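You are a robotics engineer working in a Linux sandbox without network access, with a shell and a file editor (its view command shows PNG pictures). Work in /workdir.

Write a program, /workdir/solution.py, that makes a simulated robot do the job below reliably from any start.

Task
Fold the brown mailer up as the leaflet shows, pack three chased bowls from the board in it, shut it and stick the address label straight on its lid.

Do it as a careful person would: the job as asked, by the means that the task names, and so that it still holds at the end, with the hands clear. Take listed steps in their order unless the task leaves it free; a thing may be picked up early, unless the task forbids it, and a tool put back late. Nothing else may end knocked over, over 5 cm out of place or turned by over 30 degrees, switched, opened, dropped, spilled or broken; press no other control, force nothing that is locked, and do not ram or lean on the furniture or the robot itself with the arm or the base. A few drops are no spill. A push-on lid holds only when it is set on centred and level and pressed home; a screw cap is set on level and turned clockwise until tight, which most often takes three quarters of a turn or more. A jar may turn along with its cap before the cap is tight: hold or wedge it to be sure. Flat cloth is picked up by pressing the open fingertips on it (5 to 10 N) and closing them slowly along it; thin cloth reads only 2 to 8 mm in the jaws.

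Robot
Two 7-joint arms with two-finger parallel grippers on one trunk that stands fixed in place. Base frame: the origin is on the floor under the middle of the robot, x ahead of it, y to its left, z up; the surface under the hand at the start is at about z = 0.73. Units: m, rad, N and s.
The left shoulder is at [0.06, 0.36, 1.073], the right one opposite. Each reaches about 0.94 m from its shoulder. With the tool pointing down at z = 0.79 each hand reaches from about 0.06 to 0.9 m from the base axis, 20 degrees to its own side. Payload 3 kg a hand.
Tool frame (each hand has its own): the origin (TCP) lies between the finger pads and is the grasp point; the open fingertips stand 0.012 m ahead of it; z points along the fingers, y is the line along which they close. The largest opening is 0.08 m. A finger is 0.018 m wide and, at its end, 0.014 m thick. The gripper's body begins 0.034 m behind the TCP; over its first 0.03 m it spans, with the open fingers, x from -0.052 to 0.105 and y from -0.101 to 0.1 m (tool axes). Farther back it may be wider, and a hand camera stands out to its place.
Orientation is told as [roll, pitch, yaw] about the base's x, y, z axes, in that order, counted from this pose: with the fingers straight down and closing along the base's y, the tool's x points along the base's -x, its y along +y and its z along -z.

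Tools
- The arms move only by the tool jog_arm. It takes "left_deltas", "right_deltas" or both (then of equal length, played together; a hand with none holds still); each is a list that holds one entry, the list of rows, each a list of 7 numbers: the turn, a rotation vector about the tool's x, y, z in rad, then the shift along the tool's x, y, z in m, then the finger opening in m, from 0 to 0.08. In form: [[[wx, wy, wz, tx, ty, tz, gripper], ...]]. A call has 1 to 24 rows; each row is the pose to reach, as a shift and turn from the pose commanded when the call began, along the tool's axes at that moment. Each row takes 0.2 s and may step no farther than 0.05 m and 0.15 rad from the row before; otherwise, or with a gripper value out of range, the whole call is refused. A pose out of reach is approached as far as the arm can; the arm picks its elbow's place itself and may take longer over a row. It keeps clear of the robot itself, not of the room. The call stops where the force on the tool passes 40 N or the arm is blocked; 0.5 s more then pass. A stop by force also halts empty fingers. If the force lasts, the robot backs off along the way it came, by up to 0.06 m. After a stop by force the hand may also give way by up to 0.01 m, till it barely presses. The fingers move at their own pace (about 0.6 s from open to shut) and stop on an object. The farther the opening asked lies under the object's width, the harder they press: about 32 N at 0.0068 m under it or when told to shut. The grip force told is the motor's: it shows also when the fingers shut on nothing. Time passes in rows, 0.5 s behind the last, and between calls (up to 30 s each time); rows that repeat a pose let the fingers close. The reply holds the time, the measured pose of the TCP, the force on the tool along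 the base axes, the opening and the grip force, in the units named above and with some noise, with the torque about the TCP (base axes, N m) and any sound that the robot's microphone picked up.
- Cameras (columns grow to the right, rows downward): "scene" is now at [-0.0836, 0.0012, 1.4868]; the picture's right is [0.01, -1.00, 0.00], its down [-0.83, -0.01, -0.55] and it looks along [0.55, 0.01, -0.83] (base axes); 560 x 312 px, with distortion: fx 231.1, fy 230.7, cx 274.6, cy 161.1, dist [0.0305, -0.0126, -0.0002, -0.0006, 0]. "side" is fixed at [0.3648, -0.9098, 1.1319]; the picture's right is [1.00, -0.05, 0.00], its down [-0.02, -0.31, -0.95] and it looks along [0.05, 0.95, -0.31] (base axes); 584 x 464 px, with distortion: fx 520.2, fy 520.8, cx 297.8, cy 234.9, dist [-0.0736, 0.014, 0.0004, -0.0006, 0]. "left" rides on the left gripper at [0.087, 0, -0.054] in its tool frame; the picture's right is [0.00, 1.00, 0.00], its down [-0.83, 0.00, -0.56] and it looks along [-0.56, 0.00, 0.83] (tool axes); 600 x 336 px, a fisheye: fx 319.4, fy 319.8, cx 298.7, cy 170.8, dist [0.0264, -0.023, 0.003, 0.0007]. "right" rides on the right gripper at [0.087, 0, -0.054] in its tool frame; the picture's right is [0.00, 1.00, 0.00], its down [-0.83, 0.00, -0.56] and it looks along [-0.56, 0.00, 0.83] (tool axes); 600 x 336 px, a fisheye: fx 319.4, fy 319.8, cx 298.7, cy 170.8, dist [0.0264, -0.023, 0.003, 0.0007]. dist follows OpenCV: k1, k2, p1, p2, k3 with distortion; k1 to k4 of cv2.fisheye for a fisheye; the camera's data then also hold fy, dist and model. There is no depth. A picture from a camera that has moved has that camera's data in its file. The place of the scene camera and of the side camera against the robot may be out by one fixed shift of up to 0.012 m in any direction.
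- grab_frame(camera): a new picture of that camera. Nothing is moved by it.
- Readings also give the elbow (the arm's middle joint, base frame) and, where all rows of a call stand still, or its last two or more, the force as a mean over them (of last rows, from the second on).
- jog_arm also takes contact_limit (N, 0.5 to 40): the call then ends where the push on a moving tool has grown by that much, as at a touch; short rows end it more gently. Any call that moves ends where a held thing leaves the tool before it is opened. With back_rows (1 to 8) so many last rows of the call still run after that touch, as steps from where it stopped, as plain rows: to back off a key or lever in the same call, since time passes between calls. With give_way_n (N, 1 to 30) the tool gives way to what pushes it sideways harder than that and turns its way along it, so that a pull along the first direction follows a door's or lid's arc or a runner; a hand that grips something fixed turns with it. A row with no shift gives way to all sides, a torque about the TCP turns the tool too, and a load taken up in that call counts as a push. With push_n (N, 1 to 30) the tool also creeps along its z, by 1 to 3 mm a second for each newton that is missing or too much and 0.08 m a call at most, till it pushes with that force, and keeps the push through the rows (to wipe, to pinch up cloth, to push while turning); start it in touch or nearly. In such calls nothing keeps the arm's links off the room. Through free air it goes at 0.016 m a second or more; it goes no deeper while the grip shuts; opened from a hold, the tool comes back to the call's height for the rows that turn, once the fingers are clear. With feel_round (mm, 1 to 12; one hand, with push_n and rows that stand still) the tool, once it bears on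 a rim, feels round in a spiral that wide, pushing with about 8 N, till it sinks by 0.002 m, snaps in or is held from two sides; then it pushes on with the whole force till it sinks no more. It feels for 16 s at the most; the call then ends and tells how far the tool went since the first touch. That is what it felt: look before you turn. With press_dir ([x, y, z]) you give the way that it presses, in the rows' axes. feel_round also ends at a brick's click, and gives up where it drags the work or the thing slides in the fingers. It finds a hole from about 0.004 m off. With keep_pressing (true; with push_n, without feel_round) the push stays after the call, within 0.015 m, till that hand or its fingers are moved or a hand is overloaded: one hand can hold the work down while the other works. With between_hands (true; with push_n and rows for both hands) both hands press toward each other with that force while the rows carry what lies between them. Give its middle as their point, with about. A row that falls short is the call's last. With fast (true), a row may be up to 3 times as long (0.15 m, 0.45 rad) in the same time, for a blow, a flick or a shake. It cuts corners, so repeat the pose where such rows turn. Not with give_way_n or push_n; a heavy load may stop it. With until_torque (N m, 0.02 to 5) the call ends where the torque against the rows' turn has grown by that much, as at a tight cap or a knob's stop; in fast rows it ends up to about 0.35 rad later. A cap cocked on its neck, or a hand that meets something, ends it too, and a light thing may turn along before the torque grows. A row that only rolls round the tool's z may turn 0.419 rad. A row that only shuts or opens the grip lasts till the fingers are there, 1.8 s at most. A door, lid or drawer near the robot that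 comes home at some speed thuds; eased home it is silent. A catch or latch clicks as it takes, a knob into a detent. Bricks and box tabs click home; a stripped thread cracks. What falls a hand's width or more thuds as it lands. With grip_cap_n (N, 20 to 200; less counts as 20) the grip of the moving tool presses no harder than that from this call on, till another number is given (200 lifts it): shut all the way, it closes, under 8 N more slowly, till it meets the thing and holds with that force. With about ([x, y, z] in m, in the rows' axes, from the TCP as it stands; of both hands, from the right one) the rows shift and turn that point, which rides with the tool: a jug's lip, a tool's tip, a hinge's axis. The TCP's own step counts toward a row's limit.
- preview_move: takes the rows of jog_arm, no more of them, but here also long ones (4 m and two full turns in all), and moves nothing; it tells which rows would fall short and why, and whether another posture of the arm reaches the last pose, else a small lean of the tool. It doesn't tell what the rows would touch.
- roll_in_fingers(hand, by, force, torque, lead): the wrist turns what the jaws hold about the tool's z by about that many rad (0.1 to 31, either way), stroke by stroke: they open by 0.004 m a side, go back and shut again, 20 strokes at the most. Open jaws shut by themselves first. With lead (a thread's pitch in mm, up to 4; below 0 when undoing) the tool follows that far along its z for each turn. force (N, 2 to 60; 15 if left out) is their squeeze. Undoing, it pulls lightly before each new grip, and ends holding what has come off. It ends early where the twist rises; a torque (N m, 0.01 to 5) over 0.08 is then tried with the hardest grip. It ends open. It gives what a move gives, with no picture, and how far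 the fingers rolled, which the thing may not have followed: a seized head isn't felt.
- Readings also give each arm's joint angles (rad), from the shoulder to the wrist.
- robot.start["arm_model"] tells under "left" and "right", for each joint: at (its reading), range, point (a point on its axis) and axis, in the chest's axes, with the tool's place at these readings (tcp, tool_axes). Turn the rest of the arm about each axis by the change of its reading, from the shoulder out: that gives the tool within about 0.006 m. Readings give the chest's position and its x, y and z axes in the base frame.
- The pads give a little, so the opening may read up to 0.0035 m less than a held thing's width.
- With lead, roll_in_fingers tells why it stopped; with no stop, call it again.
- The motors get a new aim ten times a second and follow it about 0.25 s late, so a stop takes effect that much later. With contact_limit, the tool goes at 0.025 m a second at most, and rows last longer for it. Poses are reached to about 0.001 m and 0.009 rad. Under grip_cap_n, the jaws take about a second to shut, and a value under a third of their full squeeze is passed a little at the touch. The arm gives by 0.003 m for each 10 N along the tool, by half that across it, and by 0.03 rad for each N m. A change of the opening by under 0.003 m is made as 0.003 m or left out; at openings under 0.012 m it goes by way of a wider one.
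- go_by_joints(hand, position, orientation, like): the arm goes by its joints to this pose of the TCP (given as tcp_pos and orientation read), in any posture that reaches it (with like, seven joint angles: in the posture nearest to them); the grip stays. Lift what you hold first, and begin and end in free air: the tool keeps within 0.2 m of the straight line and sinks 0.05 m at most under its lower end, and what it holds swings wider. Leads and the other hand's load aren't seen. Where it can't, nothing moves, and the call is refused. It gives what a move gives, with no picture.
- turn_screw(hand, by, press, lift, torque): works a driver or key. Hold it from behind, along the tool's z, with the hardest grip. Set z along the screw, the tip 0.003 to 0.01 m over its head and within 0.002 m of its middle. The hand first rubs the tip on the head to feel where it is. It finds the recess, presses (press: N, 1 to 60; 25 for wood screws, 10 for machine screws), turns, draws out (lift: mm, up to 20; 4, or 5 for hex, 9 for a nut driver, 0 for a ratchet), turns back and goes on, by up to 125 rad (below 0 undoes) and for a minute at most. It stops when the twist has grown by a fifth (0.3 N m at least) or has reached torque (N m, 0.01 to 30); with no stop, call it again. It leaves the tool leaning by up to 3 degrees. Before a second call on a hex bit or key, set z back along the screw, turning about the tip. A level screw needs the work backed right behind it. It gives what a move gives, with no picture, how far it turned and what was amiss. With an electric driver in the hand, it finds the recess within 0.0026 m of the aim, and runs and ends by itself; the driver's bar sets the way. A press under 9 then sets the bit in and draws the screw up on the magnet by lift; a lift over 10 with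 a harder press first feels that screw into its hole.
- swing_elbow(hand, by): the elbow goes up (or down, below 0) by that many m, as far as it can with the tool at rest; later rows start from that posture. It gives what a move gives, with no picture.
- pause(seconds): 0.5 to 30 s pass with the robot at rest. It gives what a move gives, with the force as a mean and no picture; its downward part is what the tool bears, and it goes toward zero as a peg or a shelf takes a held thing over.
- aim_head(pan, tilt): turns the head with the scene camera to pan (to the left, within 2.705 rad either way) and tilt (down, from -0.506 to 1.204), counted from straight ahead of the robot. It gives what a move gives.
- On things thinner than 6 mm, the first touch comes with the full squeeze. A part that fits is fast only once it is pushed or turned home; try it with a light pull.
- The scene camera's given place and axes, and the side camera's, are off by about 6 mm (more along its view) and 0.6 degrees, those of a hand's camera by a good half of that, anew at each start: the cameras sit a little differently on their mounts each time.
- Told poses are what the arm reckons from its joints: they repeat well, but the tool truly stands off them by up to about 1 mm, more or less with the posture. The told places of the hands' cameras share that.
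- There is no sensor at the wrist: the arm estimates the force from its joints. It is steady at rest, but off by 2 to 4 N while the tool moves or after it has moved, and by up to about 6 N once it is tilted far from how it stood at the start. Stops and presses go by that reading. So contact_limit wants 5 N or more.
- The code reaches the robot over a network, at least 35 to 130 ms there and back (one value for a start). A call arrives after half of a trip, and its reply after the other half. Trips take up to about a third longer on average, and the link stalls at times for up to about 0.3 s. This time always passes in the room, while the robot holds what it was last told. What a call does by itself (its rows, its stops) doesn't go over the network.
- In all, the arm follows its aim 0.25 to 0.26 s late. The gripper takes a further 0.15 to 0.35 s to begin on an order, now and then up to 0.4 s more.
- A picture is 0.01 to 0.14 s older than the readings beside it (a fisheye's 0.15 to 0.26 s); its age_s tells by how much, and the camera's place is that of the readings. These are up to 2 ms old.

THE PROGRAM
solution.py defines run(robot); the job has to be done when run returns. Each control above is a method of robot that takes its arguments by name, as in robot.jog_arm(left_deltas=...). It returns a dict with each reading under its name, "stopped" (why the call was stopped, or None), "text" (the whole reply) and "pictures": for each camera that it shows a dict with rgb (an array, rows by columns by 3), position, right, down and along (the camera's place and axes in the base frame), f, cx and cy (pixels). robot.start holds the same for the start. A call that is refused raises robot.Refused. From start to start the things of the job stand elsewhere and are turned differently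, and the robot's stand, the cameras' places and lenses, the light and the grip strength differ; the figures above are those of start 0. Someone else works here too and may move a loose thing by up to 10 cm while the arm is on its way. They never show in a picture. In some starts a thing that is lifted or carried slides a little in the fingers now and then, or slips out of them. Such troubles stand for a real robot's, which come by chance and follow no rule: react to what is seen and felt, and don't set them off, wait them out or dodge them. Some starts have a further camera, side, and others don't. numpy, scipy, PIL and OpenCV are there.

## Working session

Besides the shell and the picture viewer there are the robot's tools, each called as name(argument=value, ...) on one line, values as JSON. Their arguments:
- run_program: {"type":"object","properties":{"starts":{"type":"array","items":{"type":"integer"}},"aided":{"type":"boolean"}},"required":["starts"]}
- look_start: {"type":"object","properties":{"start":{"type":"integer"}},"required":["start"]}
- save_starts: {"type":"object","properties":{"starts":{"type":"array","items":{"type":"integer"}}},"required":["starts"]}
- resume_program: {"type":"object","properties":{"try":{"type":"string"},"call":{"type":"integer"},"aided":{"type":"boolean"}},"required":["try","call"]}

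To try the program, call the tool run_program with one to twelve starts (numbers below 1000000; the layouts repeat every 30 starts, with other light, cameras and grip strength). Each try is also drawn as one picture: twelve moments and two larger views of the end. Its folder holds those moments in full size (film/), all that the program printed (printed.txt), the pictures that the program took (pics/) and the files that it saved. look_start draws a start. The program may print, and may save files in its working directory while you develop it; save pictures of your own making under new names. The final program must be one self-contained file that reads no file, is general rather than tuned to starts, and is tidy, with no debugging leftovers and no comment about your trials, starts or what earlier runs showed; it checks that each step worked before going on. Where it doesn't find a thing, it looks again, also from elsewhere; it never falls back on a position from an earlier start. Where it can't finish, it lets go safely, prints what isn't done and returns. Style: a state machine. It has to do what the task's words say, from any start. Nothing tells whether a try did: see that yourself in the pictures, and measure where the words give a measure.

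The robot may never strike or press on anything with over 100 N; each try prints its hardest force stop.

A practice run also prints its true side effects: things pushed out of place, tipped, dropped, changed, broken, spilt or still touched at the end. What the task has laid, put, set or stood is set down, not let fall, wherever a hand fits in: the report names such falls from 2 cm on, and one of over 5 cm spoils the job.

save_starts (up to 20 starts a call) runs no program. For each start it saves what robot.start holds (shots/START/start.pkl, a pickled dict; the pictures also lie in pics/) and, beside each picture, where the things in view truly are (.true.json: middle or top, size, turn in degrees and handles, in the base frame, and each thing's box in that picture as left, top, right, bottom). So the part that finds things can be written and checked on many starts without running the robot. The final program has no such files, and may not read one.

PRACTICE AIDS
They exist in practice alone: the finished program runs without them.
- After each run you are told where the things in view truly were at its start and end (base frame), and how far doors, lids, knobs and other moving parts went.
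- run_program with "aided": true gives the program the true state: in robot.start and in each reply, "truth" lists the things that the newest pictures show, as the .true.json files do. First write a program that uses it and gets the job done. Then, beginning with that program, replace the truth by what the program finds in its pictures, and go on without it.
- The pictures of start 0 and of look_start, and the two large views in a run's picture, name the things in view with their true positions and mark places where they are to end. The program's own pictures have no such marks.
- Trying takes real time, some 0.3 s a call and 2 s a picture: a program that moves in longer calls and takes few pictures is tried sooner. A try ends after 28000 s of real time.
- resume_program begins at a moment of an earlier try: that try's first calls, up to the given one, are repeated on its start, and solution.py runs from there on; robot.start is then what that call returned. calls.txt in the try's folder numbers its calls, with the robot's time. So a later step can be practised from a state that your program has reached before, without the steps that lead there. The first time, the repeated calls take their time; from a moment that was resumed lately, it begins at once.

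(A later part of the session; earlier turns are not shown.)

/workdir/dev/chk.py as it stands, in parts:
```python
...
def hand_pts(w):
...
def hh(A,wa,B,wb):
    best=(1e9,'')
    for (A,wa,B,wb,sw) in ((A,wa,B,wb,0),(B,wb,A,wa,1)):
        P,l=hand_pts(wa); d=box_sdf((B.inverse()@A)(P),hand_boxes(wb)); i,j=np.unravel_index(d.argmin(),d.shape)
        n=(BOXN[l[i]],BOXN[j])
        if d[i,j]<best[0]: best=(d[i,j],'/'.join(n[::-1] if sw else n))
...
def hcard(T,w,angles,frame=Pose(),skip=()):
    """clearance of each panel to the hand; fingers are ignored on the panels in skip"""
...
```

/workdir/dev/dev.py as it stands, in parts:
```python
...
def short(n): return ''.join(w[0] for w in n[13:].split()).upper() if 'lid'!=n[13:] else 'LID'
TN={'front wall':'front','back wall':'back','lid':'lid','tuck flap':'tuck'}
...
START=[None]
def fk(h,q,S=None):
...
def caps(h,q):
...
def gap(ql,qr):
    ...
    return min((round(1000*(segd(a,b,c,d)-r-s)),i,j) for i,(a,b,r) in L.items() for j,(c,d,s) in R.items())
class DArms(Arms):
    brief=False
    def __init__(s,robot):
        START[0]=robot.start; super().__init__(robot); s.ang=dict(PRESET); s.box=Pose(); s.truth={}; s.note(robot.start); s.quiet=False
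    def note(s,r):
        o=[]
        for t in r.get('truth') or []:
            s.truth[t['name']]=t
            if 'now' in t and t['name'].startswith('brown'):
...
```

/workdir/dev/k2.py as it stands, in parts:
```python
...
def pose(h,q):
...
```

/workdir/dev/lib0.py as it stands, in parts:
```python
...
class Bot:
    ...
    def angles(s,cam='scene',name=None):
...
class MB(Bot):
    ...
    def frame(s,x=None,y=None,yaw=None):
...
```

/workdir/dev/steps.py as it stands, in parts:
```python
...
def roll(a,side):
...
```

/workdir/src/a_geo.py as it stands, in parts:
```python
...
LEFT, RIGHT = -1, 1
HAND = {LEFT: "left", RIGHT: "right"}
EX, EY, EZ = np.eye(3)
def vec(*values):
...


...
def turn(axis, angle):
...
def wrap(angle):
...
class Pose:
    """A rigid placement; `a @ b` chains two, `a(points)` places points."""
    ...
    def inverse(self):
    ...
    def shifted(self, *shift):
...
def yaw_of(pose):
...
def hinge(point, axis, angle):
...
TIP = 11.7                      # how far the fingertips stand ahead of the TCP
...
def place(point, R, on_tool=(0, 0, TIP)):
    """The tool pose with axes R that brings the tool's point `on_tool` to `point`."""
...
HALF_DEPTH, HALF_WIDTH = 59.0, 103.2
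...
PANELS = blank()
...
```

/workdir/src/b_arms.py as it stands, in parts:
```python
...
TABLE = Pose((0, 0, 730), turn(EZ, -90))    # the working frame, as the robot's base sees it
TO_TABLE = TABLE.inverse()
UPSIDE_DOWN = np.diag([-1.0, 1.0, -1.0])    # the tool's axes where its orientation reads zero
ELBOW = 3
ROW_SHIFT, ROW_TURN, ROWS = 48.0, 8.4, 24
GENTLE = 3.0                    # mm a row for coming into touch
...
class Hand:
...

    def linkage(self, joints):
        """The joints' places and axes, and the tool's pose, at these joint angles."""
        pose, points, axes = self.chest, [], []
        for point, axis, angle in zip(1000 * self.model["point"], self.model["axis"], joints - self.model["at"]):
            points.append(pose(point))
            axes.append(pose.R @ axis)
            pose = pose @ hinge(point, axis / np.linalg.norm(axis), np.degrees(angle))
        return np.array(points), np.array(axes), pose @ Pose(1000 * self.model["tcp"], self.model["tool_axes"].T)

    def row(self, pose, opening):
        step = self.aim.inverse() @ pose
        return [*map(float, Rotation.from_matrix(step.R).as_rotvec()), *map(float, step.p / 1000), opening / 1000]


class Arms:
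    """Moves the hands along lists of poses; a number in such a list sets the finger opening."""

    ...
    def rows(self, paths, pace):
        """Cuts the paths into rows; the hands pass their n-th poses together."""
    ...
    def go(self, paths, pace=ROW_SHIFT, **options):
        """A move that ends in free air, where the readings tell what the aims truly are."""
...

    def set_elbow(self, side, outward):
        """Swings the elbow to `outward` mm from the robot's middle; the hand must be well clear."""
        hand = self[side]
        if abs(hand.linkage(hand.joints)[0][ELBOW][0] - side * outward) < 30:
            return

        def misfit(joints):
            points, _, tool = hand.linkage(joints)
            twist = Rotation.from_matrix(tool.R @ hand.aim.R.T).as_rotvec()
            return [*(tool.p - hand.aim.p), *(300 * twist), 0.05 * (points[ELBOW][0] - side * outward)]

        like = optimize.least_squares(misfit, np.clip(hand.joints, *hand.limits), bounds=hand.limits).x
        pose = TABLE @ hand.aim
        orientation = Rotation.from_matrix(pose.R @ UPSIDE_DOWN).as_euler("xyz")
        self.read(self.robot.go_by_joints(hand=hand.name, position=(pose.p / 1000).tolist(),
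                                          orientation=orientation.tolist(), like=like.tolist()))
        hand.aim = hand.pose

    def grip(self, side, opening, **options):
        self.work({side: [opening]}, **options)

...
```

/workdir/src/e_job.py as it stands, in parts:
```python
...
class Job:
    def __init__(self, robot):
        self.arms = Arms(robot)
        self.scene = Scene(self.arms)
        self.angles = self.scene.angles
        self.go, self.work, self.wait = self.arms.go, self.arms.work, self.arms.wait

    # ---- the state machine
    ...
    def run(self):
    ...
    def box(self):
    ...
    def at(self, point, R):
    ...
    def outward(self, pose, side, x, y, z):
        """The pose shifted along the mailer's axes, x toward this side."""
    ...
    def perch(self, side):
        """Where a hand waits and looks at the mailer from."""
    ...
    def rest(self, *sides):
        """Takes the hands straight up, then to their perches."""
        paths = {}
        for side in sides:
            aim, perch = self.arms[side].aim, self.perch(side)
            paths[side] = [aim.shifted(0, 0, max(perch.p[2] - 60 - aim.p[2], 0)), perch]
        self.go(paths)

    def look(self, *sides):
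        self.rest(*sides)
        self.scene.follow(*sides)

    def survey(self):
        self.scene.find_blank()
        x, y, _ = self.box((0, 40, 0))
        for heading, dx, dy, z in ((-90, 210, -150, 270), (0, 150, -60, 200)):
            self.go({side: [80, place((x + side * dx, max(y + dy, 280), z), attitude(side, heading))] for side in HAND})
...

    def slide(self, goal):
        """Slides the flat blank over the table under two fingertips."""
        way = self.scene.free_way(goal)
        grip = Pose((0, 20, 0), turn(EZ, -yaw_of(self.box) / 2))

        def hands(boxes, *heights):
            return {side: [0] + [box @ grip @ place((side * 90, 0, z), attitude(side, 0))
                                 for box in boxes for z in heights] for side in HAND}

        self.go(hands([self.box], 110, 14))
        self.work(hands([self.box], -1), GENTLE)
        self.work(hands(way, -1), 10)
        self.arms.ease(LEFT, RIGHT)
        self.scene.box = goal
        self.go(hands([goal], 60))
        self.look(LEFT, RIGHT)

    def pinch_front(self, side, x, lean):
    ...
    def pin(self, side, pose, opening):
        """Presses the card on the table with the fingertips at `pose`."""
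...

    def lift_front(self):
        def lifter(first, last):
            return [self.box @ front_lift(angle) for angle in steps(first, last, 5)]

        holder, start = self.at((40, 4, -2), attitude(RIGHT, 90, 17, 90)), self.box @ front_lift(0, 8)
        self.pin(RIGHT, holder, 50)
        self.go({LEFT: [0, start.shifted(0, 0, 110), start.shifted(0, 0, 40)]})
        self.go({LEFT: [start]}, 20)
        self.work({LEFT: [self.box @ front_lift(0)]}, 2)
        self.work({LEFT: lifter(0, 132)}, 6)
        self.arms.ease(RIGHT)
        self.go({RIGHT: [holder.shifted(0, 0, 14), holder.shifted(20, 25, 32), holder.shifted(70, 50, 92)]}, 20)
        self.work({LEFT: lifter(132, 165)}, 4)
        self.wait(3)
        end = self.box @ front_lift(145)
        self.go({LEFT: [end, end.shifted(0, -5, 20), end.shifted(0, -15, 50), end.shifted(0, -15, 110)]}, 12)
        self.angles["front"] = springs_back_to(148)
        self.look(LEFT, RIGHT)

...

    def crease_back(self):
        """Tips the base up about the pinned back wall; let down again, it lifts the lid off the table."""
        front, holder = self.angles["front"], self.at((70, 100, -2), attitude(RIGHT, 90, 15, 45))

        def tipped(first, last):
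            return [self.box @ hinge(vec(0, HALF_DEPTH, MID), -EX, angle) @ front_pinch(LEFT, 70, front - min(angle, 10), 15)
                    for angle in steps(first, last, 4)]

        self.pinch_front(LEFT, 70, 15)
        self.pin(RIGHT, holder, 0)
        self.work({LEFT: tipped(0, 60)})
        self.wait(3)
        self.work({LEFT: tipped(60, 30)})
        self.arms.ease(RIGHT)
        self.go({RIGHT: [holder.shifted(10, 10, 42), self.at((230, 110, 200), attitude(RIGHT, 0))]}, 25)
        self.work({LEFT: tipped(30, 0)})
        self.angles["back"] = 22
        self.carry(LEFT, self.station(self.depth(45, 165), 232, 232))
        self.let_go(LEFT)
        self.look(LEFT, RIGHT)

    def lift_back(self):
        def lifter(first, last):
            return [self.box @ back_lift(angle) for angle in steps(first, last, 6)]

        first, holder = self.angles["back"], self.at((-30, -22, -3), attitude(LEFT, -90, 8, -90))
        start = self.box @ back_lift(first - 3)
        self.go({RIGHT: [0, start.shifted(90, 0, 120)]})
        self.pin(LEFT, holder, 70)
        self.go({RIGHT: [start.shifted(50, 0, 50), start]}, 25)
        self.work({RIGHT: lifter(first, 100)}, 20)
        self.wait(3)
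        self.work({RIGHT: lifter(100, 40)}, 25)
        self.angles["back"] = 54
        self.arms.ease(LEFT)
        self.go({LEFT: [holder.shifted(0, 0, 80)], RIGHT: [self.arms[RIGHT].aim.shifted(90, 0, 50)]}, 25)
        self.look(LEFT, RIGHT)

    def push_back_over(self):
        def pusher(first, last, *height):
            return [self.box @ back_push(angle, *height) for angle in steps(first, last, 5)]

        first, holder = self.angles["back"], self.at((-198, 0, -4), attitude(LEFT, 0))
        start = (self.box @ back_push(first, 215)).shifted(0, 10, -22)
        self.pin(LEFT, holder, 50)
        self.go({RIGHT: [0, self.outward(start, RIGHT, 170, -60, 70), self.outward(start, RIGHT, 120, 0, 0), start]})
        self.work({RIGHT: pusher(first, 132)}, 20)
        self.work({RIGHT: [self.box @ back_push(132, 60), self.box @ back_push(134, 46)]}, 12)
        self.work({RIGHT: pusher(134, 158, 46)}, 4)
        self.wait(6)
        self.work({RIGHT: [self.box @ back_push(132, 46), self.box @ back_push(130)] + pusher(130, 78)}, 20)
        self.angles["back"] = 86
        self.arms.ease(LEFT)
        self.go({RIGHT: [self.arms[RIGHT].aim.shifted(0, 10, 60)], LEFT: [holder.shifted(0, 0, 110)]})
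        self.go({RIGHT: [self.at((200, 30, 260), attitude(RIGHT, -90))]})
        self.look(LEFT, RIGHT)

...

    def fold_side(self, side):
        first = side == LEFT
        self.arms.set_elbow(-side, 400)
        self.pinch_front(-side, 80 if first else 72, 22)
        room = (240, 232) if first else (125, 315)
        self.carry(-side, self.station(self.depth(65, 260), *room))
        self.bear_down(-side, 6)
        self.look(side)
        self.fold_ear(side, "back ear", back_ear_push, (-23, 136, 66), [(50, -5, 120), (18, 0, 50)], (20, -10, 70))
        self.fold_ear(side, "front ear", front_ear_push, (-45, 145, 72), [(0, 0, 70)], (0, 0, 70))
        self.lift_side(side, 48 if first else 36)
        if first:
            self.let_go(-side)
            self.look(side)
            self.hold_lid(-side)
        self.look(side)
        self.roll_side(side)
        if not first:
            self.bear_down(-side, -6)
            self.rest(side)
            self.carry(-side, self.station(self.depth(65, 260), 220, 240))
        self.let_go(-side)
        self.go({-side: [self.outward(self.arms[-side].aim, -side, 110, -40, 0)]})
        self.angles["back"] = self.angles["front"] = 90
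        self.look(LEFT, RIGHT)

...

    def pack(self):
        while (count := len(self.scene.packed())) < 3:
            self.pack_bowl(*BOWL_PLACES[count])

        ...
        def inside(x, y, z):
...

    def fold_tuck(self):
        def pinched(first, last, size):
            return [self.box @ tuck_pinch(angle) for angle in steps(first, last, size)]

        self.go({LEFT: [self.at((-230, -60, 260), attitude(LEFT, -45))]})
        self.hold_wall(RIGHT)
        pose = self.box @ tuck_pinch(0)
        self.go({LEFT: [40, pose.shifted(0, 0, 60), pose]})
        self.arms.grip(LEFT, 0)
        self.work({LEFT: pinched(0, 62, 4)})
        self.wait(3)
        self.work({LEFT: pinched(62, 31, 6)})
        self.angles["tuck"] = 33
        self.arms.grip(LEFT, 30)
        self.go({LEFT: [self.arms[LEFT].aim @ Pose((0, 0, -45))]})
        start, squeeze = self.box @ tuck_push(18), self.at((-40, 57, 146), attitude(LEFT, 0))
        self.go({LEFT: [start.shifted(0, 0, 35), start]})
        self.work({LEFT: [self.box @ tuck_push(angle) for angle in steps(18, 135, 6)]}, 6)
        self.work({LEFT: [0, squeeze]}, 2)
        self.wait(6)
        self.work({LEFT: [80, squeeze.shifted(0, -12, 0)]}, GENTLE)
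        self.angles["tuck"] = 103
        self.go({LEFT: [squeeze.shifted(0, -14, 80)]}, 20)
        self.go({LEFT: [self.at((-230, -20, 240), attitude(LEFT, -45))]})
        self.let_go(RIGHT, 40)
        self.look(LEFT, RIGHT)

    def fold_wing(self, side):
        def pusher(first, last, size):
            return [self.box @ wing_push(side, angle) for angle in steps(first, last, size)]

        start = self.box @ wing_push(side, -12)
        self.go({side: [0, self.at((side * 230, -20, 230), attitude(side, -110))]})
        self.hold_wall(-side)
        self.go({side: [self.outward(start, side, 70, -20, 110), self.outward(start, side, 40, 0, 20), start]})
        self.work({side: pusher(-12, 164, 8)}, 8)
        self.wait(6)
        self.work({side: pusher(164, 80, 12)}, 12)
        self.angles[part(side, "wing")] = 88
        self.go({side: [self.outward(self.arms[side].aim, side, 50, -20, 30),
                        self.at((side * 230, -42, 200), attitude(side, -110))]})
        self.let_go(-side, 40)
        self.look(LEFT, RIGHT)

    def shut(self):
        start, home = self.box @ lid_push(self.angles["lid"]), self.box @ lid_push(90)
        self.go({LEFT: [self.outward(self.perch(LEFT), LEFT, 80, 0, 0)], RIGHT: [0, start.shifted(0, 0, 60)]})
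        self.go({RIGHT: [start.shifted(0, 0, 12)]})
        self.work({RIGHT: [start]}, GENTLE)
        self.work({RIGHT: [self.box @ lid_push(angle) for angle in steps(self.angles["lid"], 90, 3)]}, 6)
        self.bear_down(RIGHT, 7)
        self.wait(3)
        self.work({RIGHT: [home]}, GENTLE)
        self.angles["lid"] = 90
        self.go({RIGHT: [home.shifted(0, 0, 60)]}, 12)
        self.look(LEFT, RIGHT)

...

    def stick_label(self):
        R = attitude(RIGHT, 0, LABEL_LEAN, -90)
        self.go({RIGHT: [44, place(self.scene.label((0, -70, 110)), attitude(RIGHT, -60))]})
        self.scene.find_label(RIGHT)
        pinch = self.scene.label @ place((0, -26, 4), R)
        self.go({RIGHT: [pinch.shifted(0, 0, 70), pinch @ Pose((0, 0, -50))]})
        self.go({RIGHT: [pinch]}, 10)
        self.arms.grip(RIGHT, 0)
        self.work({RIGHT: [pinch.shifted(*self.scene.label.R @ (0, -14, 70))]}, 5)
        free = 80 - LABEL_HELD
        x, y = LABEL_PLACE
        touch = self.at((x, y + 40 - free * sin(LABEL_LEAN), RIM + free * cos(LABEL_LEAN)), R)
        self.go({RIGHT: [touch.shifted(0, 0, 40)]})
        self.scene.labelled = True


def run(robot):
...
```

```bash
cd /workdir; cat > src/d_layout.py <<'E'


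# ---------------------------------------------------------------- what stands where

BOARD, FEEDER = vec(70, 150), vec(60, 59)       # half sizes
LABEL, LABEL_HEIGHT = vec(30, 40), 75.0
FEEDER_BEHIND_LABEL = 43.0
BOWL_RADIUS, BOWL_HEIGHT, BOARD_HEIGHT = 27.0, 22.0, 10.0
ROBOT_FRONT = 185.0             # the robot's platform ends short of this
TABLE_ROOM = 440.0              # the table is clear this far from its front edge


def flat(x, y, yaw=0.0, z=0.0):
    return Pose((x, y, z), turn(EZ, yaw))


def along(outline, spacing):
    """Points along a closed outline, with the direction of the outline at each."""
    points, directions = [], []
    for a, b in zip(outline, np.roll(outline, -1, 0)):
        length = np.linalg.norm(b - a)
        if length > 0.5:
            count = max(round(length / spacing), 1)
            points += [a + (b - a) * (n + 0.5) / count for n in range(count)]
            directions += [(b - a) / length] * count
    return np.array(points), np.array(directions)


def rectangle(half):
    return np.array([(x * half[0], y * half[1], 0) for x, y in ((-1, -1), (1, -1), (1, 1), (-1, 1))])


def distance_to(pose, half, points):
    """How far the points lie outside a rectangle, seen from above; below zero inside."""
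    beyond = np.abs(pose.inverse()(points)[..., :2]) - half
    return np.linalg.norm(np.maximum(beyond, 0), axis=-1) + np.minimum(beyond.max(-1), 0)


class Layout:
    """What is known of the mailer and of the things around it, in the working frame."""

    def __init__(self):
        self.box, self.angles = Pose(), {name: 0.0 for name in PANELS}
        self.board = self.label = self.feeder = self.edge = None
        self.bowls = []
        self.surveyed = self.labelled = False

    def is_inside(self, bowl):
        return distance_to(self.box, (HALF_WIDTH, HALF_DEPTH), bowl) < -10

    def packed(self):
        return [bowl for bowl in self.bowls if self.is_inside(bowl)]

    def loose(self):
        return [bowl for bowl in self.bowls if not self.is_inside(bowl)]

    def moved_bowl(self, old, new):
        self.bowls[np.argmin([np.linalg.norm(bowl - old) for bowl in self.bowls])] = new

    def obstacles(self):
        bowls = [(flat(*bowl[:2]), vec(BOWL_RADIUS, BOWL_RADIUS)) for bowl in self.loose()]
        return [(self.board, BOARD), (self.feeder, FEEDER), (self.label, LABEL), *bowls]

    def free_span(self, y):
        """From where to where the table is clear, from left to right, about depth y."""
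        points = np.vstack([pose(along(rectangle(half), 10)[0]) for pose, half in self.obstacles()])
        x = points[:, 0] + np.sign(points[:, 0]) * 0.8 * np.maximum(np.abs(points[:, 1] - y) - 80, 0)
        return x[x < 0].max(), x[x > 0].min()

    def free_way(self, goal):
        """Places of the flat blank on its way to `goal` that keep it off the other things."""
        rim = np.vstack([along(panel[3], 20)[0] for panel in PANELS.values()])
        pivot, first = vec(0, 40, 0), yaw_of(self.box)
        farthest = max(self.box(rim)[:, 1].max(), self.edge + TABLE_ROOM)

        def way(bulge):
            shares = np.linspace(0, 1, 13)[1:]
            return [Pose(self.box(pivot) + s * (goal(pivot) - self.box(pivot)) + 4 * s * (1 - s) * bulge,
                         turn(EZ, first + s * wrap(yaw_of(goal) - first))).shifted(0, 0, 0) @ Pose(-pivot) for s in shares]

        def cost(bulge):
            points = np.array([pose(rim) for pose in way(bulge)])
            gaps = [distance_to(pose, half, points).min(1) for pose, half in self.obstacles()]
            gaps += [points[..., 1].min(1) - max(ROBOT_FRONT, self.edge - 70), farthest - points[..., 1].max(1)]
            return np.sum(np.maximum(18 - np.array(gaps), 0) ** 2) + 0.1 * np.linalg.norm(bulge)

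        return way(min((vec(x, y, 0) for x in range(-75, 76, 25) for y in range(-50, 76, 25)), key=cost))
E
sed -i 's/\.shifted(0, 0, 0) @ Pose(-pivot)/ @ Pose(-pivot)/' src/d_layout.py
cat > dev/truth.py <<'E'

# ---- dev: the scene from the truth
EDGES={(-1,546):416.5}
def tpose(t):
    p=TO_TABLE(1000*np.array(t['centre'])); return flat(p[0],p[1],t['yaw']+90,p[2])
class Scene(Layout):
    def __init__(s,arms):
        super().__init__(); s.arms=arms; s.robot=arms.robot; s.n=0; s.truth={}; s.note(s.robot.start)
    def note(s,r):
        o=[]
        for t in r.get('truth') or []:
            s.truth[t['name']]=t; n=t['name']
            if 'now' in t and n.startswith('brown'):
                k=TN[n[13:]]
                if abs(t['now']-s.angles[k])>2.5 or (k in('front','back','lid') and t['now']>1): o.append(short(n)+'=%.0f'%t['now'])
                s.angles[k]=t['now']
            elif n=='brown mailer':
                B=tpose(t); B.p[2]=0; d=s.box.inverse()@B; s.box=B; o.append(f"M={B.p[0]:.0f},{B.p[1]:.0f},y{yaw_of(B):.0f} d={d.p[0]:.0f},{d.p[1]:.0f},{yaw_of(d):.0f}"+(f" t{t['tilt']}" if t['tilt'] else ''))
            elif n=='board': s.board=tpose(t)
            elif n=='address label' and not s.surveyed: s.label=tpose(t); s.feeder=s.label@Pose((0,43,0))
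            elif n=='chased bowl':
                p=tpose(t).p
                d=[np.linalg.norm(p-b) for b in s.bowls]
                if len(s.bowls)<3 and (not d or min(d)>20): s.bowls.append(p)
                else: s.moved_bowl(p,p)
        return o
    def grab(s,*cams):
        o=[]; s.n+=1
        for c in cams:
            before=(s.box,dict(s.angles))
            g=s.robot.grab_frame(camera=c); o+=[x for x in s.note(g) if not (x.startswith('M=') and any(y.startswith('M=') for y in o)) and x not in o]
            if not DRY: pickle.dump({'picture':g['pictures'][c],'truth':g.get('truth'),'reply':{k:v for k,v in s.arms.reply.items() if k not in('pictures','truth')},'expected':(before[0].p,before[0].R,before[1])},open(f'p{s.n:02d}_{c}.pkl','wb'))
        if not DRY: print(f'   <{s.n} t={s.arms.reply["time"]:.0f}>',' '.join(o))
    def find_blank(s): s.arms.read(s.robot.aim_head(pan=0,tilt=0.9)); s.grab('scene')
    def remember(s,*sides): s.grab(*[HAND[k] for k in sides])
    def take_stock(s):
        s.edge=getattr(s.robot,'edge',None) or EDGES.get((round(s.box.p[0]),round(s.box.p[1])),s.box.p[1]-130); s.surveyed=True
    def follow(s,*sides): s.grab(*[HAND[k] for k in sides])
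    def find_bowl(s,side,p):
        s.grab(HAND[side]); return min(s.bowls,key=lambda b:np.linalg.norm(b-p))
    def find_label(s,side): s.grab(HAND[side])
E
python3 - <<'E'
s=open('/workdir/dev/dev.py').read()
i=s.index('class DArms')
s=s[:i]+'''DRY=False
import sys
def where():
    f=sys._getframe(); o=[]
    while f:
        if isinstance(f.f_locals.get('self'),Job) and f.f_code.co_name not in('run','<lambda>'): o.append(f'{f.f_code.co_name}:{f.f_lineno-f.f_code.co_firstlineno}'); job=f.f_locals['self']
        f=f.f_back
    return '<'.join(o[:2])
Arms0=Arms
class Arms(Arms0):
    def __init__(s,robot):
        START[0]=robot.start; super().__init__(robot)
    def read(s,r):
        super().read(r)
        if DRY: return r
        LOG.append({**{k:v for k,v in r.items() if k not in ('pictures','truth')},'where':where(),'aim':{k:(s[k].aim.p,s[k].aim.R) for k in HAND}}); pickle.dump(LOG,open('log.pkl','wb'))
        g=gap(r['left_joint angles'],r['right_joint angles'])
        if g[0]<15: print('   gap',g,f"t={r['time']:.0f}",where())
        for l in s.reply['text'].split('\\n'):
            if l and not l.startswith(('time','left_','right_','chest','head','left joints allow','right joints allow','stops so far')): print('   !!',l[:130],f"t={r['time']:.0f}",where())
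        return r
    def sh(s,tag,*sides):
        o=f'[{tag}] t={s.reply["time"]:.0f}'
        for k in sides:
            h=s[k]; o+=f' {h.name[0]} tip={h.pose((0,0,TIP))} e={h.pose.p-h.aim.p} F={h.force} w={h.width:.1f}'
        print(o)
'''
open('/workdir/dev/dev2.py','w').write(s)
E
cat > dev/mk2 <<'E'
#!/bin/bash
cd /workdir; cat src/a_geo.py src/b_arms.py src/c_moves.py src/d_layout.py dev/dev2.py dev/truth.py src/e_job.py $(for f in "$@"; do echo dev/$f; done) > solution.py; python3 -c "import ast;ast.parse(open('solution.py').read())"
E
chmod +x dev/mk2
cat > dev/dry.py <<'E'
"""joint-level dry run: dry.py layout edge [card]"""
import sys,pickle,json,glob,os
os.chdir('/workdir')
for f in 'src/a_geo.py src/b_arms.py src/c_moves.py src/d_layout.py dev/chk.py dev/dev2.py dev/truth.py src/e_job.py'.split(): exec(compile(open(f).read(),f,'exec'))
DRY=True
class Fake:
    class Refused(Exception): pass
    def __init__(s,n,edge,card):
        s.start=pickle.load(open(f'shots/{n}/start.pkl','rb')); s.edge=edge; s.card=card; s.issues={}
        T={}
        for f in glob.glob(f'shots/{n}/pics/*.true.json'):
            d=json.load(open(f))
            for t in (d if isinstance(d,list) else d['things']): T[t['name']+(str(t['centre']) if 'bowl' in t['name'] else '')]=t
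        if 'board' not in T:
            b=sorted(t['centre'] for k,t in T.items() if 'bowl' in k); T['board']={'name':'board','centre':np.mean(b,0),'yaw':np.degrees(np.arctan2(b[-1][1]-b[0][1],b[-1][0]-b[0][0]))-90}
        s.start['truth']=list(T.values()); s.st={k:v for k,v in s.start.items() if k not in('truth','pictures')}; s.st.update(text='',stopped=None); s.calls=0; s.swings=0
        s.q={h:np.array(s.st[h+'_joint angles']) for h in HAND.values()}; s.w={h:80 for h in s.q}; s.lim={h:np.array(s.start['arm_model'][h]['range']).T for h in s.q}
    def issue(s,kind,value,extra=''):
        k=(kind,where())
        if k not in s.issues or value<s.issues[k][0]: s.issues[k]=(value,extra)
    def ik(s,h,q,p,R):
        lo,hi=s.lim[h]; q=np.array(q,float)
        for _ in range(40):
            P,A,t,Q=fk(h,q); e=np.r_[p-t,0.3*Rotation.from_matrix(R@Q.T).as_rotvec()]
            if np.linalg.norm(e)<1e-4: break
            J=np.vstack([np.cross(A,t-P).T,A.T*0.3])
            for _ in range(2):
                d=J.T@np.linalg.solve(J@J.T+1e-4*np.eye(6),e); J=J*~((q+d<lo+.03)|(q+d>hi-.03))
            q=np.clip(q+d*min(1,0.1/np.abs(d).max()),lo+.03,hi-.03)
        if np.linalg.norm(e)>2e-3: s.issue('REACH '+h,-1000*np.linalg.norm(e),str(np.round(q,1)))
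        m=np.minimum(q-lo,hi-q)
        if m.min()<0.06: s.issue('limit '+h,m.min(),f'j{m.argmin()+1}')
        return q
    def tell(s):
        for h,q in s.q.items():
            _,_,t,R=fk(h,q); s.st[h+'_tcp_pos']=list(t); s.st[h+'_orientation']=list(Rotation.from_matrix(R@UPSIDE_DOWN).as_euler('xyz')); s.st[h+'_joint angles']=list(q)
        return dict(s.st)
    def check(s,free):
        g=gap(s.q['left'],s.q['right'])
        if g[0]<20: s.issue('gap',g[0],f'{g[1]}/{g[2]}')
        T={}
        for h,q in s.q.items():
            P,_,t,R=fk(h,q); T[h]=TO_TABLE@Pose(1000*t,R); W=TO_TABLE(1000*P)
            if h=='left' and W[3,0]<-450: s.issue('elbow',W[3,0])
            if W[5,1]<190 and abs(W[5,0])<260: s.issue('trunk '+h,W[5,1],str(W[5].round()))
            if s.card:
                sc=s.job.scene; pts,l=hand_pts(s.w[h]); Q=T[h](pts)
                if Q[l>=4][:,2].min()<4 and Q[l>=4][Q[l>=4][:,2]<4][:,1].max()>s.edge: s.issue('table '+h,Q[l>=4][:,2].min())
                if sc.feeder:
                    d=np.maximum(distance_to(sc.feeder,FEEDER,Q),Q[:,2]-75).min()
                    if d<6: s.issue('feeder '+h,d)
                    d=min(np.maximum(np.linalg.norm(Q[:,:2]-b[:2],axis=1)-27,Q[:,2]-32).min() for b in sc.bowls)
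                    if d<6 and 'pack' not in where(): s.issue('bowl '+h,d)
                if free and h in free and T[h].p[2]<330:
                    n,(d,b)=min(hcard(T[h],s.w[h],sc.angles,sc.box).items(),key=lambda t:t[1][0])
                    if d<3: s.issue('card '+h,d,f'{n}:{b}')
        if np.linalg.norm(T['left'].p-T['right'].p)<300:
            d=hh(T['left'],s.w['left'],T['right'],s.w['right'])
            if d[0]<6: s.issue('hands',*d)
    def jog_arm(s,**kw):
        s.calls+=1; base={h:fk(h,s.q[h])[2:] for h in s.q}; rows={h:np.array(kw[h+'_deltas'][0]) for h in s.q if h+'_deltas' in kw}
        f=sys._getframe(); free=False
        while f: free|=f.f_code.co_name=='go'; f=f.f_back
        n=len(next(iter(rows.values()))); assert n<=24
        for i in range(n):
            for h,r in rows.items():
                prev=r[i-1] if i else np.zeros(7); r=r[i]
                assert np.linalg.norm(r[3:6]-prev[3:6])<=0.05,'shift'; assert (Rotation.from_rotvec(prev[:3]).inv()*Rotation.from_rotvec(r[:3])).magnitude()<=0.15,'turn'; assert 0<=r[6]<=0.08
                t,R=base[h]; s.q[h]=s.ik(h,s.q[h],t+R@r[3:6],R@Rotation.from_rotvec(r[:3]).as_matrix()); s.w[h]=r[6]*1000
                k=where(); s.st[h+'_gripper_width']=r[6] or (0.052 if 'pack' in k else 0.009 if 'hold_wall' in k else 0.0003 if 'label' in k else 0.003)
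            s.check(free and rows)
        s.st['time']+=0.5+0.2*n; return s.tell()
    def go_by_joints(s,hand,position,orientation,like):
        s.swings+=1; s.q[hand]=s.ik(hand,like,np.array(position),Rotation.from_euler('xyz',orientation).as_matrix()@UPSIDE_DOWN); s.st['time']+=3; return s.tell()
    def pause(s,seconds): s.st['time']+=seconds; return s.tell()
    def aim_head(s,**k): return s.tell()
    def grab_frame(s,camera): s.st['time']+=0.2; return {}
import io,contextlib
for arg in sys.argv[1].split(','):
    n,e=arg.split(':'); r=Fake(int(n),float(e),len(sys.argv)>2); r.job=Job(r)
    with contextlib.redirect_stdout(io.StringIO()) as out:
        try: r.job.run()
        except Failed as t: print('FAILED',t)
    print(f'== {arg} t={r.st["time"]:.0f} calls={r.calls} swings={r.swings}',*[l for l in out.getvalue().split('\n') if l.startswith(('Not','FAIL'))])
    for (kind,w),(v,x) in r.issues.items(): print(f'  {kind} {v:.1f} {x} @{w}')
E
time python3 dev/dry.py 19:416.5 card
```

```text
== 19:416.5 t=566 calls=260 swings=1
  gap 15.0 l6b/fork @lift_front:6<fold_front:3
  limit left 0.0 j6 @lift_front:9<fold_front:3
  gap 10.0 l7/fork @lift_front:9<fold_front:3
  gap 10.0 l7/fork @lift_front:10<fold_front:3
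  gap 16.0 l7/fork @lift_front:11<fold_front:3
  card left 1.5 front:tip @crease_front:14<fold_front:4
  card right -10.9 right wing:body @lift_back:8<fold_back:4
  gap -58.0 fork/fork @fold_ear:9<fold_side:8
  gap -55.0 fork/fork @fold_ear:11<fold_side:8
  gap 4.0 fork/fork @fold_ear:13<fold_side:8
  gap -13.0 fork/fork @fold_ear:9<fold_side:9
  gap -3.0 fork/fork @fold_ear:11<fold_side:9
  card left 1.6 left inner:tip @lift_side:14<fold_side:10
  card left -2.0 left inner:fin @roll_side:16<fold_side:16
  card right 1.6 right inner:tip @lift_side:14<fold_side:10
  card right -2.0 right inner:fin @roll_side:16<fold_side:16
  gap 6.0 fork/fork @roll_side:17<fold_side:16
  gap -2.0 fork/fork @roll_side:19<fold_side:16
  gap 3.0 fork/fork @roll_side:21<fold_side:16
  gap 10.0 fork/fork @roll_side:23<fold_side:16
  gap 11.0 fork/fork @roll_side:24<fold_side:16
  gap 9.0 fork/fork @roll_side:26<fold_side:16
  gap 9.0 fork/fork @roll_side:27<fold_side:16
  gap 6.0 fork/fork @roll_side:29<fold_side:16
  gap 7.0 fork/fork @roll_side:30<fold_side:16
  gap 7.0 fork/fork @roll_side:32<fold_side:16
  gap 6.0 fork/fork @roll_side:33<fold_side:16
  gap 6.0 fork/fork @roll_side:35<fold_side:16
  gap 8.0 fork/fork @roll_side:36<fold_side:16
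  gap 10.0 fork/fork @bear_down:1<fold_side:18
  gap 14.0 fork/fork @rest:6<fold_side:19
  hands 5.9 body2/block @rest:6<look:1
  gap -22.0 l6b/fork @fold_tuck:9
  gap -21.0 l7/fork @fold_tuck:11
  gap 1.0 fork/fork @fold_tuck:16
  gap 10.0 fork/fork @fold_tuck:17
  gap 12.0 fork/fork @fold_tuck:18
  gap 7.0 fork/fork @fold_tuck:20
  gap 15.0 fork/fork @fold_tuck:22
  elbow -501.9  @rest:6<look:1
  elbow -501.9  @shut:2
  elbow -501.9  @shut:3
  elbow -501.9  @shut:4
  elbow -501.9  @shut:5
  elbow -501.9  @bear_down:1<shut:6
  elbow -501.9  @shut:8
  elbow -501.9  @shut:10
  elbow -451.7  @stick_label:2
  elbow -451.7  @stick_label:5
  limit right 0.0 j5 @stick_label:5
  limit right 0.1 j5 @stick_label:6
  elbow -451.7  @stick_label:6
  elbow -451.7  @stick_label:7
  elbow -451.7  @stick_label:8
  limit right 0.0 j5 @stick_label:8
  elbow -451.7  @stick_label:12
  elbow -451.7  @rest:6
real	0m15.637s
user	0m15.524s
sys	0m0.109s
```

```bash
cd /workdir; python3 - <<'E'
s=open('src/b_arms.py').read()
i=s.index('    def set_elbow'); j=s.index('    def grip')
s=s[:i]+'''    def set_elbow(self, side, outward):
        """Swings the elbow `outward` degrees from straight up; the hand must be well clear."""
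        hand = self[side]
        if abs(hand.swivel(hand.joints) - outward) < 7:
            return

        def misfit(joints):
            tool = hand.linkage(joints)[1]
            twist = Rotation.from_matrix(tool.R @ hand.aim.R.T).as_rotvec()
            return [*(tool.p - hand.aim.p), *(300 * twist), 0.3 * (hand.swivel(joints) - outward),
                    *(0.3 * (joints - hand.model["range"].mean(1)))]

        like = optimize.least_squares(misfit, np.clip(hand.joints, *hand.limits), bounds=hand.limits).x
        pose = TABLE @ hand.aim
        orientation = Rotation.from_matrix(pose.R @ UPSIDE_DOWN).as_euler("xyz")
        self.read(self.robot.go_by_joints(hand=hand.name, position=(pose.p / 1000).tolist(),
                                          orientation=orientation.tolist(), like=like.tolist()))
        hand.aim = hand.pose

'''+s[j:]
i=s.index('    def linkage'); j=s.index('    def row(')
s=s[:i]+'''    def linkage(self, joints):
        """The joints' places and the tool's pose at these joint angles."""
        pose, points = self.chest, []
        for point, axis, angle in zip(1000 * self.model["point"], self.model["axis"], joints - self.model["at"]):
            points.append(pose(point))
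            pose = pose @ hinge(point, axis / np.linalg.norm(axis), np.degrees(angle))
        return np.array(points), pose @ Pose(1000 * self.model["tcp"], self.model["tool_axes"].T)

    def swivel(self, joints):
        """How far the elbow is swung outward about the line from shoulder to wrist."""
        shoulder, elbow, wrist = self.linkage(joints)[0][1::2]
        level = np.cross(wrist - shoulder, EZ)
        up = np.cross(level, wrist - shoulder) / np.linalg.norm(wrist - shoulder)
        return np.degrees(np.arctan2(self.side * level @ (elbow - shoulder), up @ (elbow - shoulder)))

'''+s[j:]
s=s.replace("ELBOW = 3\n","")
open('src/b_arms.py','w').write(s)
s=open('src/e_job.py').read()
s=s.replace("        self.arms.set_elbow(-side, 400)\n","")
s=s.replace('''        self.go(paths)

    def look''','''        self.go(paths)
        for side in sides:
            self.arms.set_elbow(side, self.elbows[side])

    def spread(self, left, right):
        """Sets how far the elbows are swung out, so that the wrists stay apart in the work to come."""
        self.elbows = {LEFT: left, RIGHT: right}
        self.rest(LEFT, RIGHT)

    def look''')
s=s.replace("        self.angles = self.scene.angles\n","        self.angles = self.scene.angles\n        self.elbows = {LEFT: 0, RIGHT: 0}\n")
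for name in ('slide(self, goal)','lift_front(self)','crease_back(self)','lift_back(self)','push_back_over(self)','fold_side(self, side)','pack(self)','fold_tuck(self)','fold_wing(self, side)','shut(self)','stick_label(self)'):
    pass
def before(s,mark,line):
    assert s.count(mark)==1,mark
    return s.replace(mark,line+mark)
sp=lambda l,r: f"        self.spread({l}, {r})\n"
s=before(s,"        self.go(hands([self.box], 110, 14))",sp(0,0))
s=before(s,"        self.pin(RIGHT, holder, 50)",sp(0,0))
s=before(s,"        self.pinch_front(LEFT, 70, 15)",sp(0,0))
s=before(s,"        self.go({RIGHT: [0, start.shifted(90, 0, 120)]})",sp(0,0))
s=before(s,"        self.pin(LEFT, holder, 50)",sp(0,0))
s=before(s,"        self.pinch_front(-side, 80 if first else 72, 22)","        self.spread(*((10, 30) if first else (30, 10)))\n")
s=before(s,"        while (count :=",sp(0,0))
s=before(s,"        self.go({LEFT: [self.at((-230, -60, 260)",sp(0,0))
s=before(s,"        self.go({side: [0, self.at((side * 230, -20, 230)",sp(0,0))
s=before(s,"        self.go({LEFT: [self.outward(self.perch(LEFT)",sp(0,0))
s=before(s,"        self.go({RIGHT: [44, place(self.scene.label",sp(0,0))
open('src/e_job.py','w').write(s)
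s=open('dev/dry.py').read()
i=s.index('import io,contextlib')
open('dev/dry0.py','w').write(s[:i].replace("            s.check(free and rows)","            s.rec.append(('row',where(),{h:(base[h][0]+base[h][1]@r[i][3:6],base[h][1]@Rotation.from_rotvec(r[i][:3]).as_matrix()) for h,r in rows.items()}))\n            if s.card is not None: s.check(free and rows)").replace("s.issues={}","s.issues={}; s.rec=[]"))
open('dev/dry.py','w').write("exec(open('/workdir/dev/dry0.py').read())\n"+s[i:])
E
cat > dev/scan.py <<'E'
"""scan.py layouts [names]: best elbow swivels per stage"""
exec(open('/workdir/dev/dry0.py').read())
import io,contextlib
PS=[-15,0,15,30,45]
def capsules(h,q):
    c=caps(h,q); return np.array([[*a,*b,r] for a,b,r in c.values()])
def gaps(A,B):
    s=np.linspace(0,1,8)[:,None]; p=(A[:,:,None,:3]+s*(A[:,:,None,3:6]-A[:,:,None,:3]))[:,:,:,None,:]
    c=B[:,None,None,:,:3]; u=B[:,None,None,:,3:6]-c; t=np.clip(((p-c)*u).sum(-1)/(u*u).sum(-1),0,1)[...,None]
    return 1000*(np.linalg.norm(p-c-t*u,axis=-1)-A[:,:,None,None,6]-B[:,None,None,:,6]).min((1,2,3))
res={}
for arg in sys.argv[1].split(','):
    n,e=arg.split(':'); r=Fake(int(n),float(e),None); r.job=job=Job(r)
    sp=job.spread; se=job.arms.set_elbow
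    def spread(a,b):
        f=sys._getframe(1); r.rec.append(('stage',f.f_code.co_name+str(f.f_locals.get('side','')),None)); sp(a,b)
    def set_elbow(side,o):
        se(side,o); r.rec.append(('reset',side,(job.arms[side].aim,r.q[HAND[side]].copy())))
    job.spread=spread; job.arms.set_elbow=set_elbow
    with contextlib.redirect_stdout(io.StringIO()): job.run()
    stages=[]
    for k in r.rec:
        if k[0]=='stage': stages.append((k[1],[]))
        elif stages: stages[-1][1].append(k)
    for name,rec in stages:
        if len(sys.argv)>2 and name not in sys.argv[2].split(','): continue
        first=[i for i,k in enumerate(rec) if k[0]=='reset'][1]; tr={}; W=[k[1] for k in rec[first:] if k[0]=='row']
        for side,h in HAND.items():
            for ps in PS:
                out=[]; bad={}; q=None; hand=job.arms[side]
                for i,k in enumerate(rec):
                    if k[0]=='reset' and k[1]==side:
                        hand.aim=k[2][0]; r.q[h]=hand.joints=k[2][1] if q is None else q; se(side,ps); q=r.q[h]
                    elif k[0]=='row' and i>first:
                        r.issues={}
                        if h in k[2]: q=r.ik(h,q,*k[2][h])
                        for (kind,_),v in r.issues.items():
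                            if kind[0]=='R': bad['R']=k[1]
                            else: bad[v[1]]=k[1]
                        out.append(capsules(h,q))
                        if h=='left' and fk(h,q)[0][3,1]>0.45: bad['W']=k[1]
                tr[side,ps]=(np.array(out),bad)
        for a in PS:
            for b in PS:
                g=gaps(tr[LEFT,a][0],tr[RIGHT,b][0]); res.setdefault(name,{}).setdefault((a,b),[]).append((g.min(),W[g.argmin()],tr[LEFT,a][1],tr[RIGHT,b][1]))
for name,R in res.items():
    print('==',name,' right:',*[f"{b}:{'/'.join(sorted({k for x in R[0,b] for k in x[3]}))}" for b in PS])
    for a in PS: print(f'  L{a:3d}',*['%4.0f'%min(x[0] for x in R[a,b]) for b in PS],'/'.join(sorted({k for x in R[a,0] for k in x[2]})),min(R[a,30],key=lambda x:x[0])[1])
E
time python3 dev/scan.py 19:416.5,20:260,21:505
```

```text
== slide  right: -15:j4 0:j4 15:j4 30:j1/j4 45:j4
  L-15  -11  -16  -72  -11  -11 j4 slide:11<bring_to_edge:7
  L  0   -8  -12  -67   -6   -6 j4 slide:11<bring_to_edge:7
  L 15  -58  -23  -76   16   16 W/j4 slide:12<bring_to_edge:7
  L 30   43   53   35   90   90 W/j1/j4 slide:13<bring_to_edge:7
  L 45   53   63   35   90   90 W/j4 slide:13<bring_to_edge:7
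== lift_front  right: -15:j4 0: 15:j4 30:R/j1/j2/j4 45:R/j1/j2/j4
  L-15  -63  -45  -53  -10  -10 j3/j6/j7 lift_front:11<fold_front:3
  L  0  -28    1  -19    8   12 j6/j7 crease_front:13<fold_front:4
  L 15  -28    7  -19   14   19 W/j4 crease_front:13<fold_front:4
  L 30  -28   10  -19   20   26 W/j1/j4/j7 crease_front:8<fold_front:4
  L 45  -28   10  -19   42   39 W/j1/j4/j7 lift_front:10<fold_front:3
== crease_back  right: -15: 0: 15: 30:R/j1/j2 45:R/j1/j2
  L-15   -6   -2    2    6   11  pin:2<crease_back:10
  L  0   46   40   -9   78   81  pin:2<crease_back:10
  L 15   -5   23  -24   66   69 j4 pin:2<crease_back:10
  L 30   39   44   38   52   54 W/j4 pin:2<crease_back:10
  L 45   25   31   35   37   36 W/j4 pin:2<crease_back:10
== lift_back  right: -15: 0: 15: 30:j1/j7 45:j1/j7
  L-15  105  126  126  126  126  lift_back:10<fold_back:4
  L  0  126  126  126  126  126  lift_back:10<fold_back:4
  L 15  126  112   54  118  118 W lift_back:10<fold_back:4
  L 30  102   83   26  124  113 W/j1 lift_back:10<fold_back:4
  L 45  126  126  126  126  126 W/j1 lift_back:10<fold_back:4
== push_back_over  right: -15: 0: 15: 30:R/j1/j2 45:R/j1/j2
  L-15   98   54   32   28   98  push_back_over:11<fold_back:5
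  L  0   39   17   -1  -22   59  push_back_over:11<fold_back:5
  L 15   -8  -31  -66  -69    7 W push_back_over:11<fold_back:5
  L 30   98   54   32   28   98 W push_back_over:11<fold_back:5
  L 45   98   54   32   28   98 W push_back_over:11<fold_back:5
== fold_side-1  right: -15: 0: 15:j1 30:j1 45:
  L-15  -21  -54  -53   55   55  fold_ear:9<fold_side:8
  L  0  -27  -35  -43   55   55  fold_ear:9<fold_side:8
  L 15  -38  -51  -56   44   53 W roll_side:19<fold_side:16
  L 30   67   53   37   67   67 R/W/j1/j7 roll_side:19<fold_side:16
  L 45   67   53   37   67   67 R/W/j1/j7 roll_side:19<fold_side:16
== fold_side1  right: -15: 0: 15:R/j1/j6/j7 30:R/j1/j2/j6/j7 45:R/j1/j2/j6/j7
  L-15  -31  -33  -22   56   56 W roll_side:19<fold_side:16
  L  0  -25  -56  -18   40   40  roll_side:19<fold_side:16
  L 15  -37  -56  -17   23   23  carry:4<fold_side:20
  L 30   64   46   69  106  106 W fold_ear:9<fold_side:8
  L 45   64   46   69  106  106 W fold_ear:9<fold_side:8
== pack  right: -15: 0: 15: 30: 45:
  L-15  -54  -54  -54  -54  -54 R/W/j1/j2/j3/j4 rest:6<look:1
  L  0   -4   20   20   20   20 R/W/j2/j4 pack_bowl:28<pack:3
  L 15  -52  -24  -17  -17  -17 R/W/j2/j4 pack_bowl:19<pack:3
  L 30   58   58   58   58   58 R/W/j1/j2/j3/j4 pack_bowl:28<pack:3
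  L 45   58   58   58   58   58 R/W/j1/j2/j3/j4 pack_bowl:28<pack:3
== fold_tuck  right: -15: 0: 15:j1 30:j1 45:j1
  L-15  -36   34  -19   50   50  fold_tuck:10
  L  0  -36   29  -19   29   29 j6 fold_tuck:19
  L 15  -71  -28  -35   18   18 W/j6 fold_tuck:19
  L 30  -36   34  -19   50   50 W/j1 fold_tuck:10
  L 45  -36   34  -19   50   50 W fold_tuck:10
== fold_wing-1  right: -15: 0: 15:j1 30:j1 45:j1
  L-15   97  133  110  171  171 W rest:6<look:1
  L  0  106  156  134  182  182  fold_wing:9
  L 15  104  159  141  182  182  fold_wing:9
  L 30  114  167  132  182  182 W fold_wing:9
  L 45  102  171  119  182  182 W fold_wing:9
== fold_wing1  right: -15: 0: 15: 30: 45:
  L-15  107  133  157  172  172  rest:6<look:1
  L  0  112  140  118  124  121  fold_wing:9
  L 15   76  104   82   94   96 W fold_wing:9
  L 30   79  104  104  100   95 W/j1 fold_wing:9
  L 45  176  182  182  182  182 W fold_wing:9
== shut  right: -15: 0: 15:R/j1 30:R/j1 45:R/j1
  L-15   32   74   60  115  115  rest:6<look:1
  L  0   77  119  105  157  157  shut:11
  L 15   97  140  110  157  157 W shut:11
  L 30  100  140  110  157  157 W shut:11
  L 45  100  140  110  157  157 W shut:11
== stick_label  right: -15:R/j3/j4/j5/j6/j7 0:R/j2/j4/j5/j6 15:j1/j2/j4/j5 30:j1/j2/j4/j5 45:j1/j2/j4/j5
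  L-15  -19   40   55   55   55  rest:6
  L  0   10   66   90   90   90  rest:6
  L 15   10   79  103  103  103  rest:6
  L 30   10  101  103  103  103 W rest:6
  L 45   10  103  103  103  103 W rest:6
real	1m15.410s
user	1m15.102s
sys	0m0.281s
```

```bash
cd /workdir; cat > dev/t3.py <<'E'
exec(open('/workdir/dev/dry0.py').read())
r=Fake(19,416.5,None); job=r.job=Job(r); np.set_printoptions(precision=2)
print(r.lim['left'],r.lim['right'])
for y in (300,410,500,560):
  job.scene.box=Pose((0,y,0))
  job.go({s:[job.perch(s)] for s in HAND})
  h=job.arms[RIGHT]; q0=r.q['right'].copy(); print('y',y,'natural %.0f'%h.swivel(q0),q0,h.linkage(q0)[0][3].round())
  for ps in (-15,0,15,30,45):
    r.q['right']=h.joints=q0.copy(); job.arms.set_elbow(RIGHT,ps); print('  ',ps,'%.0f'%h.swivel(h.joints),h.joints,h.linkage(h.joints)[0][3].round())
  r.q['right']=h.joints=q0
L=pickle.load(open('runs/054_start49/log.pkl','rb'))
for x in L[::9]: print('%.0f'%x['time'],*['%.0f'%job.arms[s].swivel(np.array(x[HAND[s]+'_joint angles'])) for s in HAND],end=' | ')
E
python3 dev/t3.py
```

```text
[[-2.86 -1.73 -2.86  0.1  -2.86 -0.58 -3.65]
 [ 2.86  1.73  2.86  3.04  2.86  3.12  2.08]] [[-2.86 -1.73 -2.86  0.1  -2.86 -0.58 -3.65]
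 [ 2.86  1.73  2.86  3.04  2.86  3.12  2.08]]
y 300 natural -32 [ 0.28 -0.89  0.65  3.    0.59  1.   -0.41] [ 368. -150.  593.]
   -15 -54 [-0.01 -1.12  0.95  2.96  0.89  1.23 -0.64] [ 290. -204.  523.]
   0 -50 [ 0.03 -1.08  0.91  2.97  0.85  1.19 -0.61] [ 303. -196.  538.]
   15 -46 [ 0.08 -1.03  0.86  2.98  0.8   1.14 -0.57] [ 317. -188.  552.]
   30 -42 [ 0.13 -0.99  0.81  2.99  0.75  1.1  -0.53] [ 331. -178.  565.]
   45 -38 [ 0.2  -0.94  0.74  2.99  0.68  1.05 -0.48] [ 348. -166.  579.]
y 410 natural -25 [ 0.13 -0.71  0.65  2.91  0.53  0.9  -0.48] [ 330. -101.  626.]
   -15 -15 [ 0.34 -0.64  0.41  2.92  0.32  0.84 -0.33] [371. -71. 642.]
   0 -0 [ 0.69 -0.6   0.    2.93  0.    0.8  -0.09] [430. -24. 651.]
   15 15 [ 1.05 -0.64 -0.41  2.92 -0.32  0.84  0.15] [486.  25. 642.]
   30 30 [ 1.34 -0.75 -0.74  2.9  -0.61  0.94  0.36] [539.  75. 616.]
   45 45 [ 1.56 -0.92 -0.96  2.87 -0.83  1.09  0.53] [584. 125. 572.]
y 500 natural -15 [-0.1  -0.41  0.68  2.71  0.36  0.79 -0.51] [301.  -2. 658.]
   -15 -15 [-0.1  -0.41  0.68  2.71  0.36  0.79 -0.51] [301.  -2. 658.]
   0 -0 [ 0.54 -0.33  0.    2.72  0.    0.75 -0.24] [372.  39. 669.]
   15 15 [ 1.18 -0.41 -0.67  2.71 -0.35  0.79  0.02] [440.  82. 659.]
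   30 30 [ 1.53 -0.59 -1.03  2.68 -0.65  0.9   0.24] [502. 125. 630.]
   45 45 [ 1.71 -0.81 -1.19  2.65 -0.88  1.07  0.41] [555. 165. 583.]
y 560 natural -9 [-0.23 -0.22  0.71  2.56  0.21  0.76 -0.47] [305.  64. 665.]
   -15 -9 [-0.23 -0.22  0.71  2.56  0.21  0.76 -0.47] [305.  64. 665.]
   0 -0 [ 0.47 -0.17  0.01  2.56  0.    0.75 -0.31] [347.  85. 668.]
   15 15 [ 1.45 -0.3  -0.99  2.55 -0.35  0.79 -0.05] [418. 123. 658.]
   30 30 [ 1.74 -0.53 -1.27  2.52 -0.66  0.91  0.17] [483. 160. 628.]
   45 45 [ 1.86 -0.77 -1.35  2.49 -0.89  1.07  0.33] [537. 196. 582.]
4 -2 6 | 18 4 22 | 45 16 24 | 67 17 4 | 89 -1 4 | 119 7 3 | 142 1 61 | 173 -8 61 | 194 -2 61 | 218 -5 60 | 230 -5 59 | 242 -5 59 | 260 42 37 | 
```

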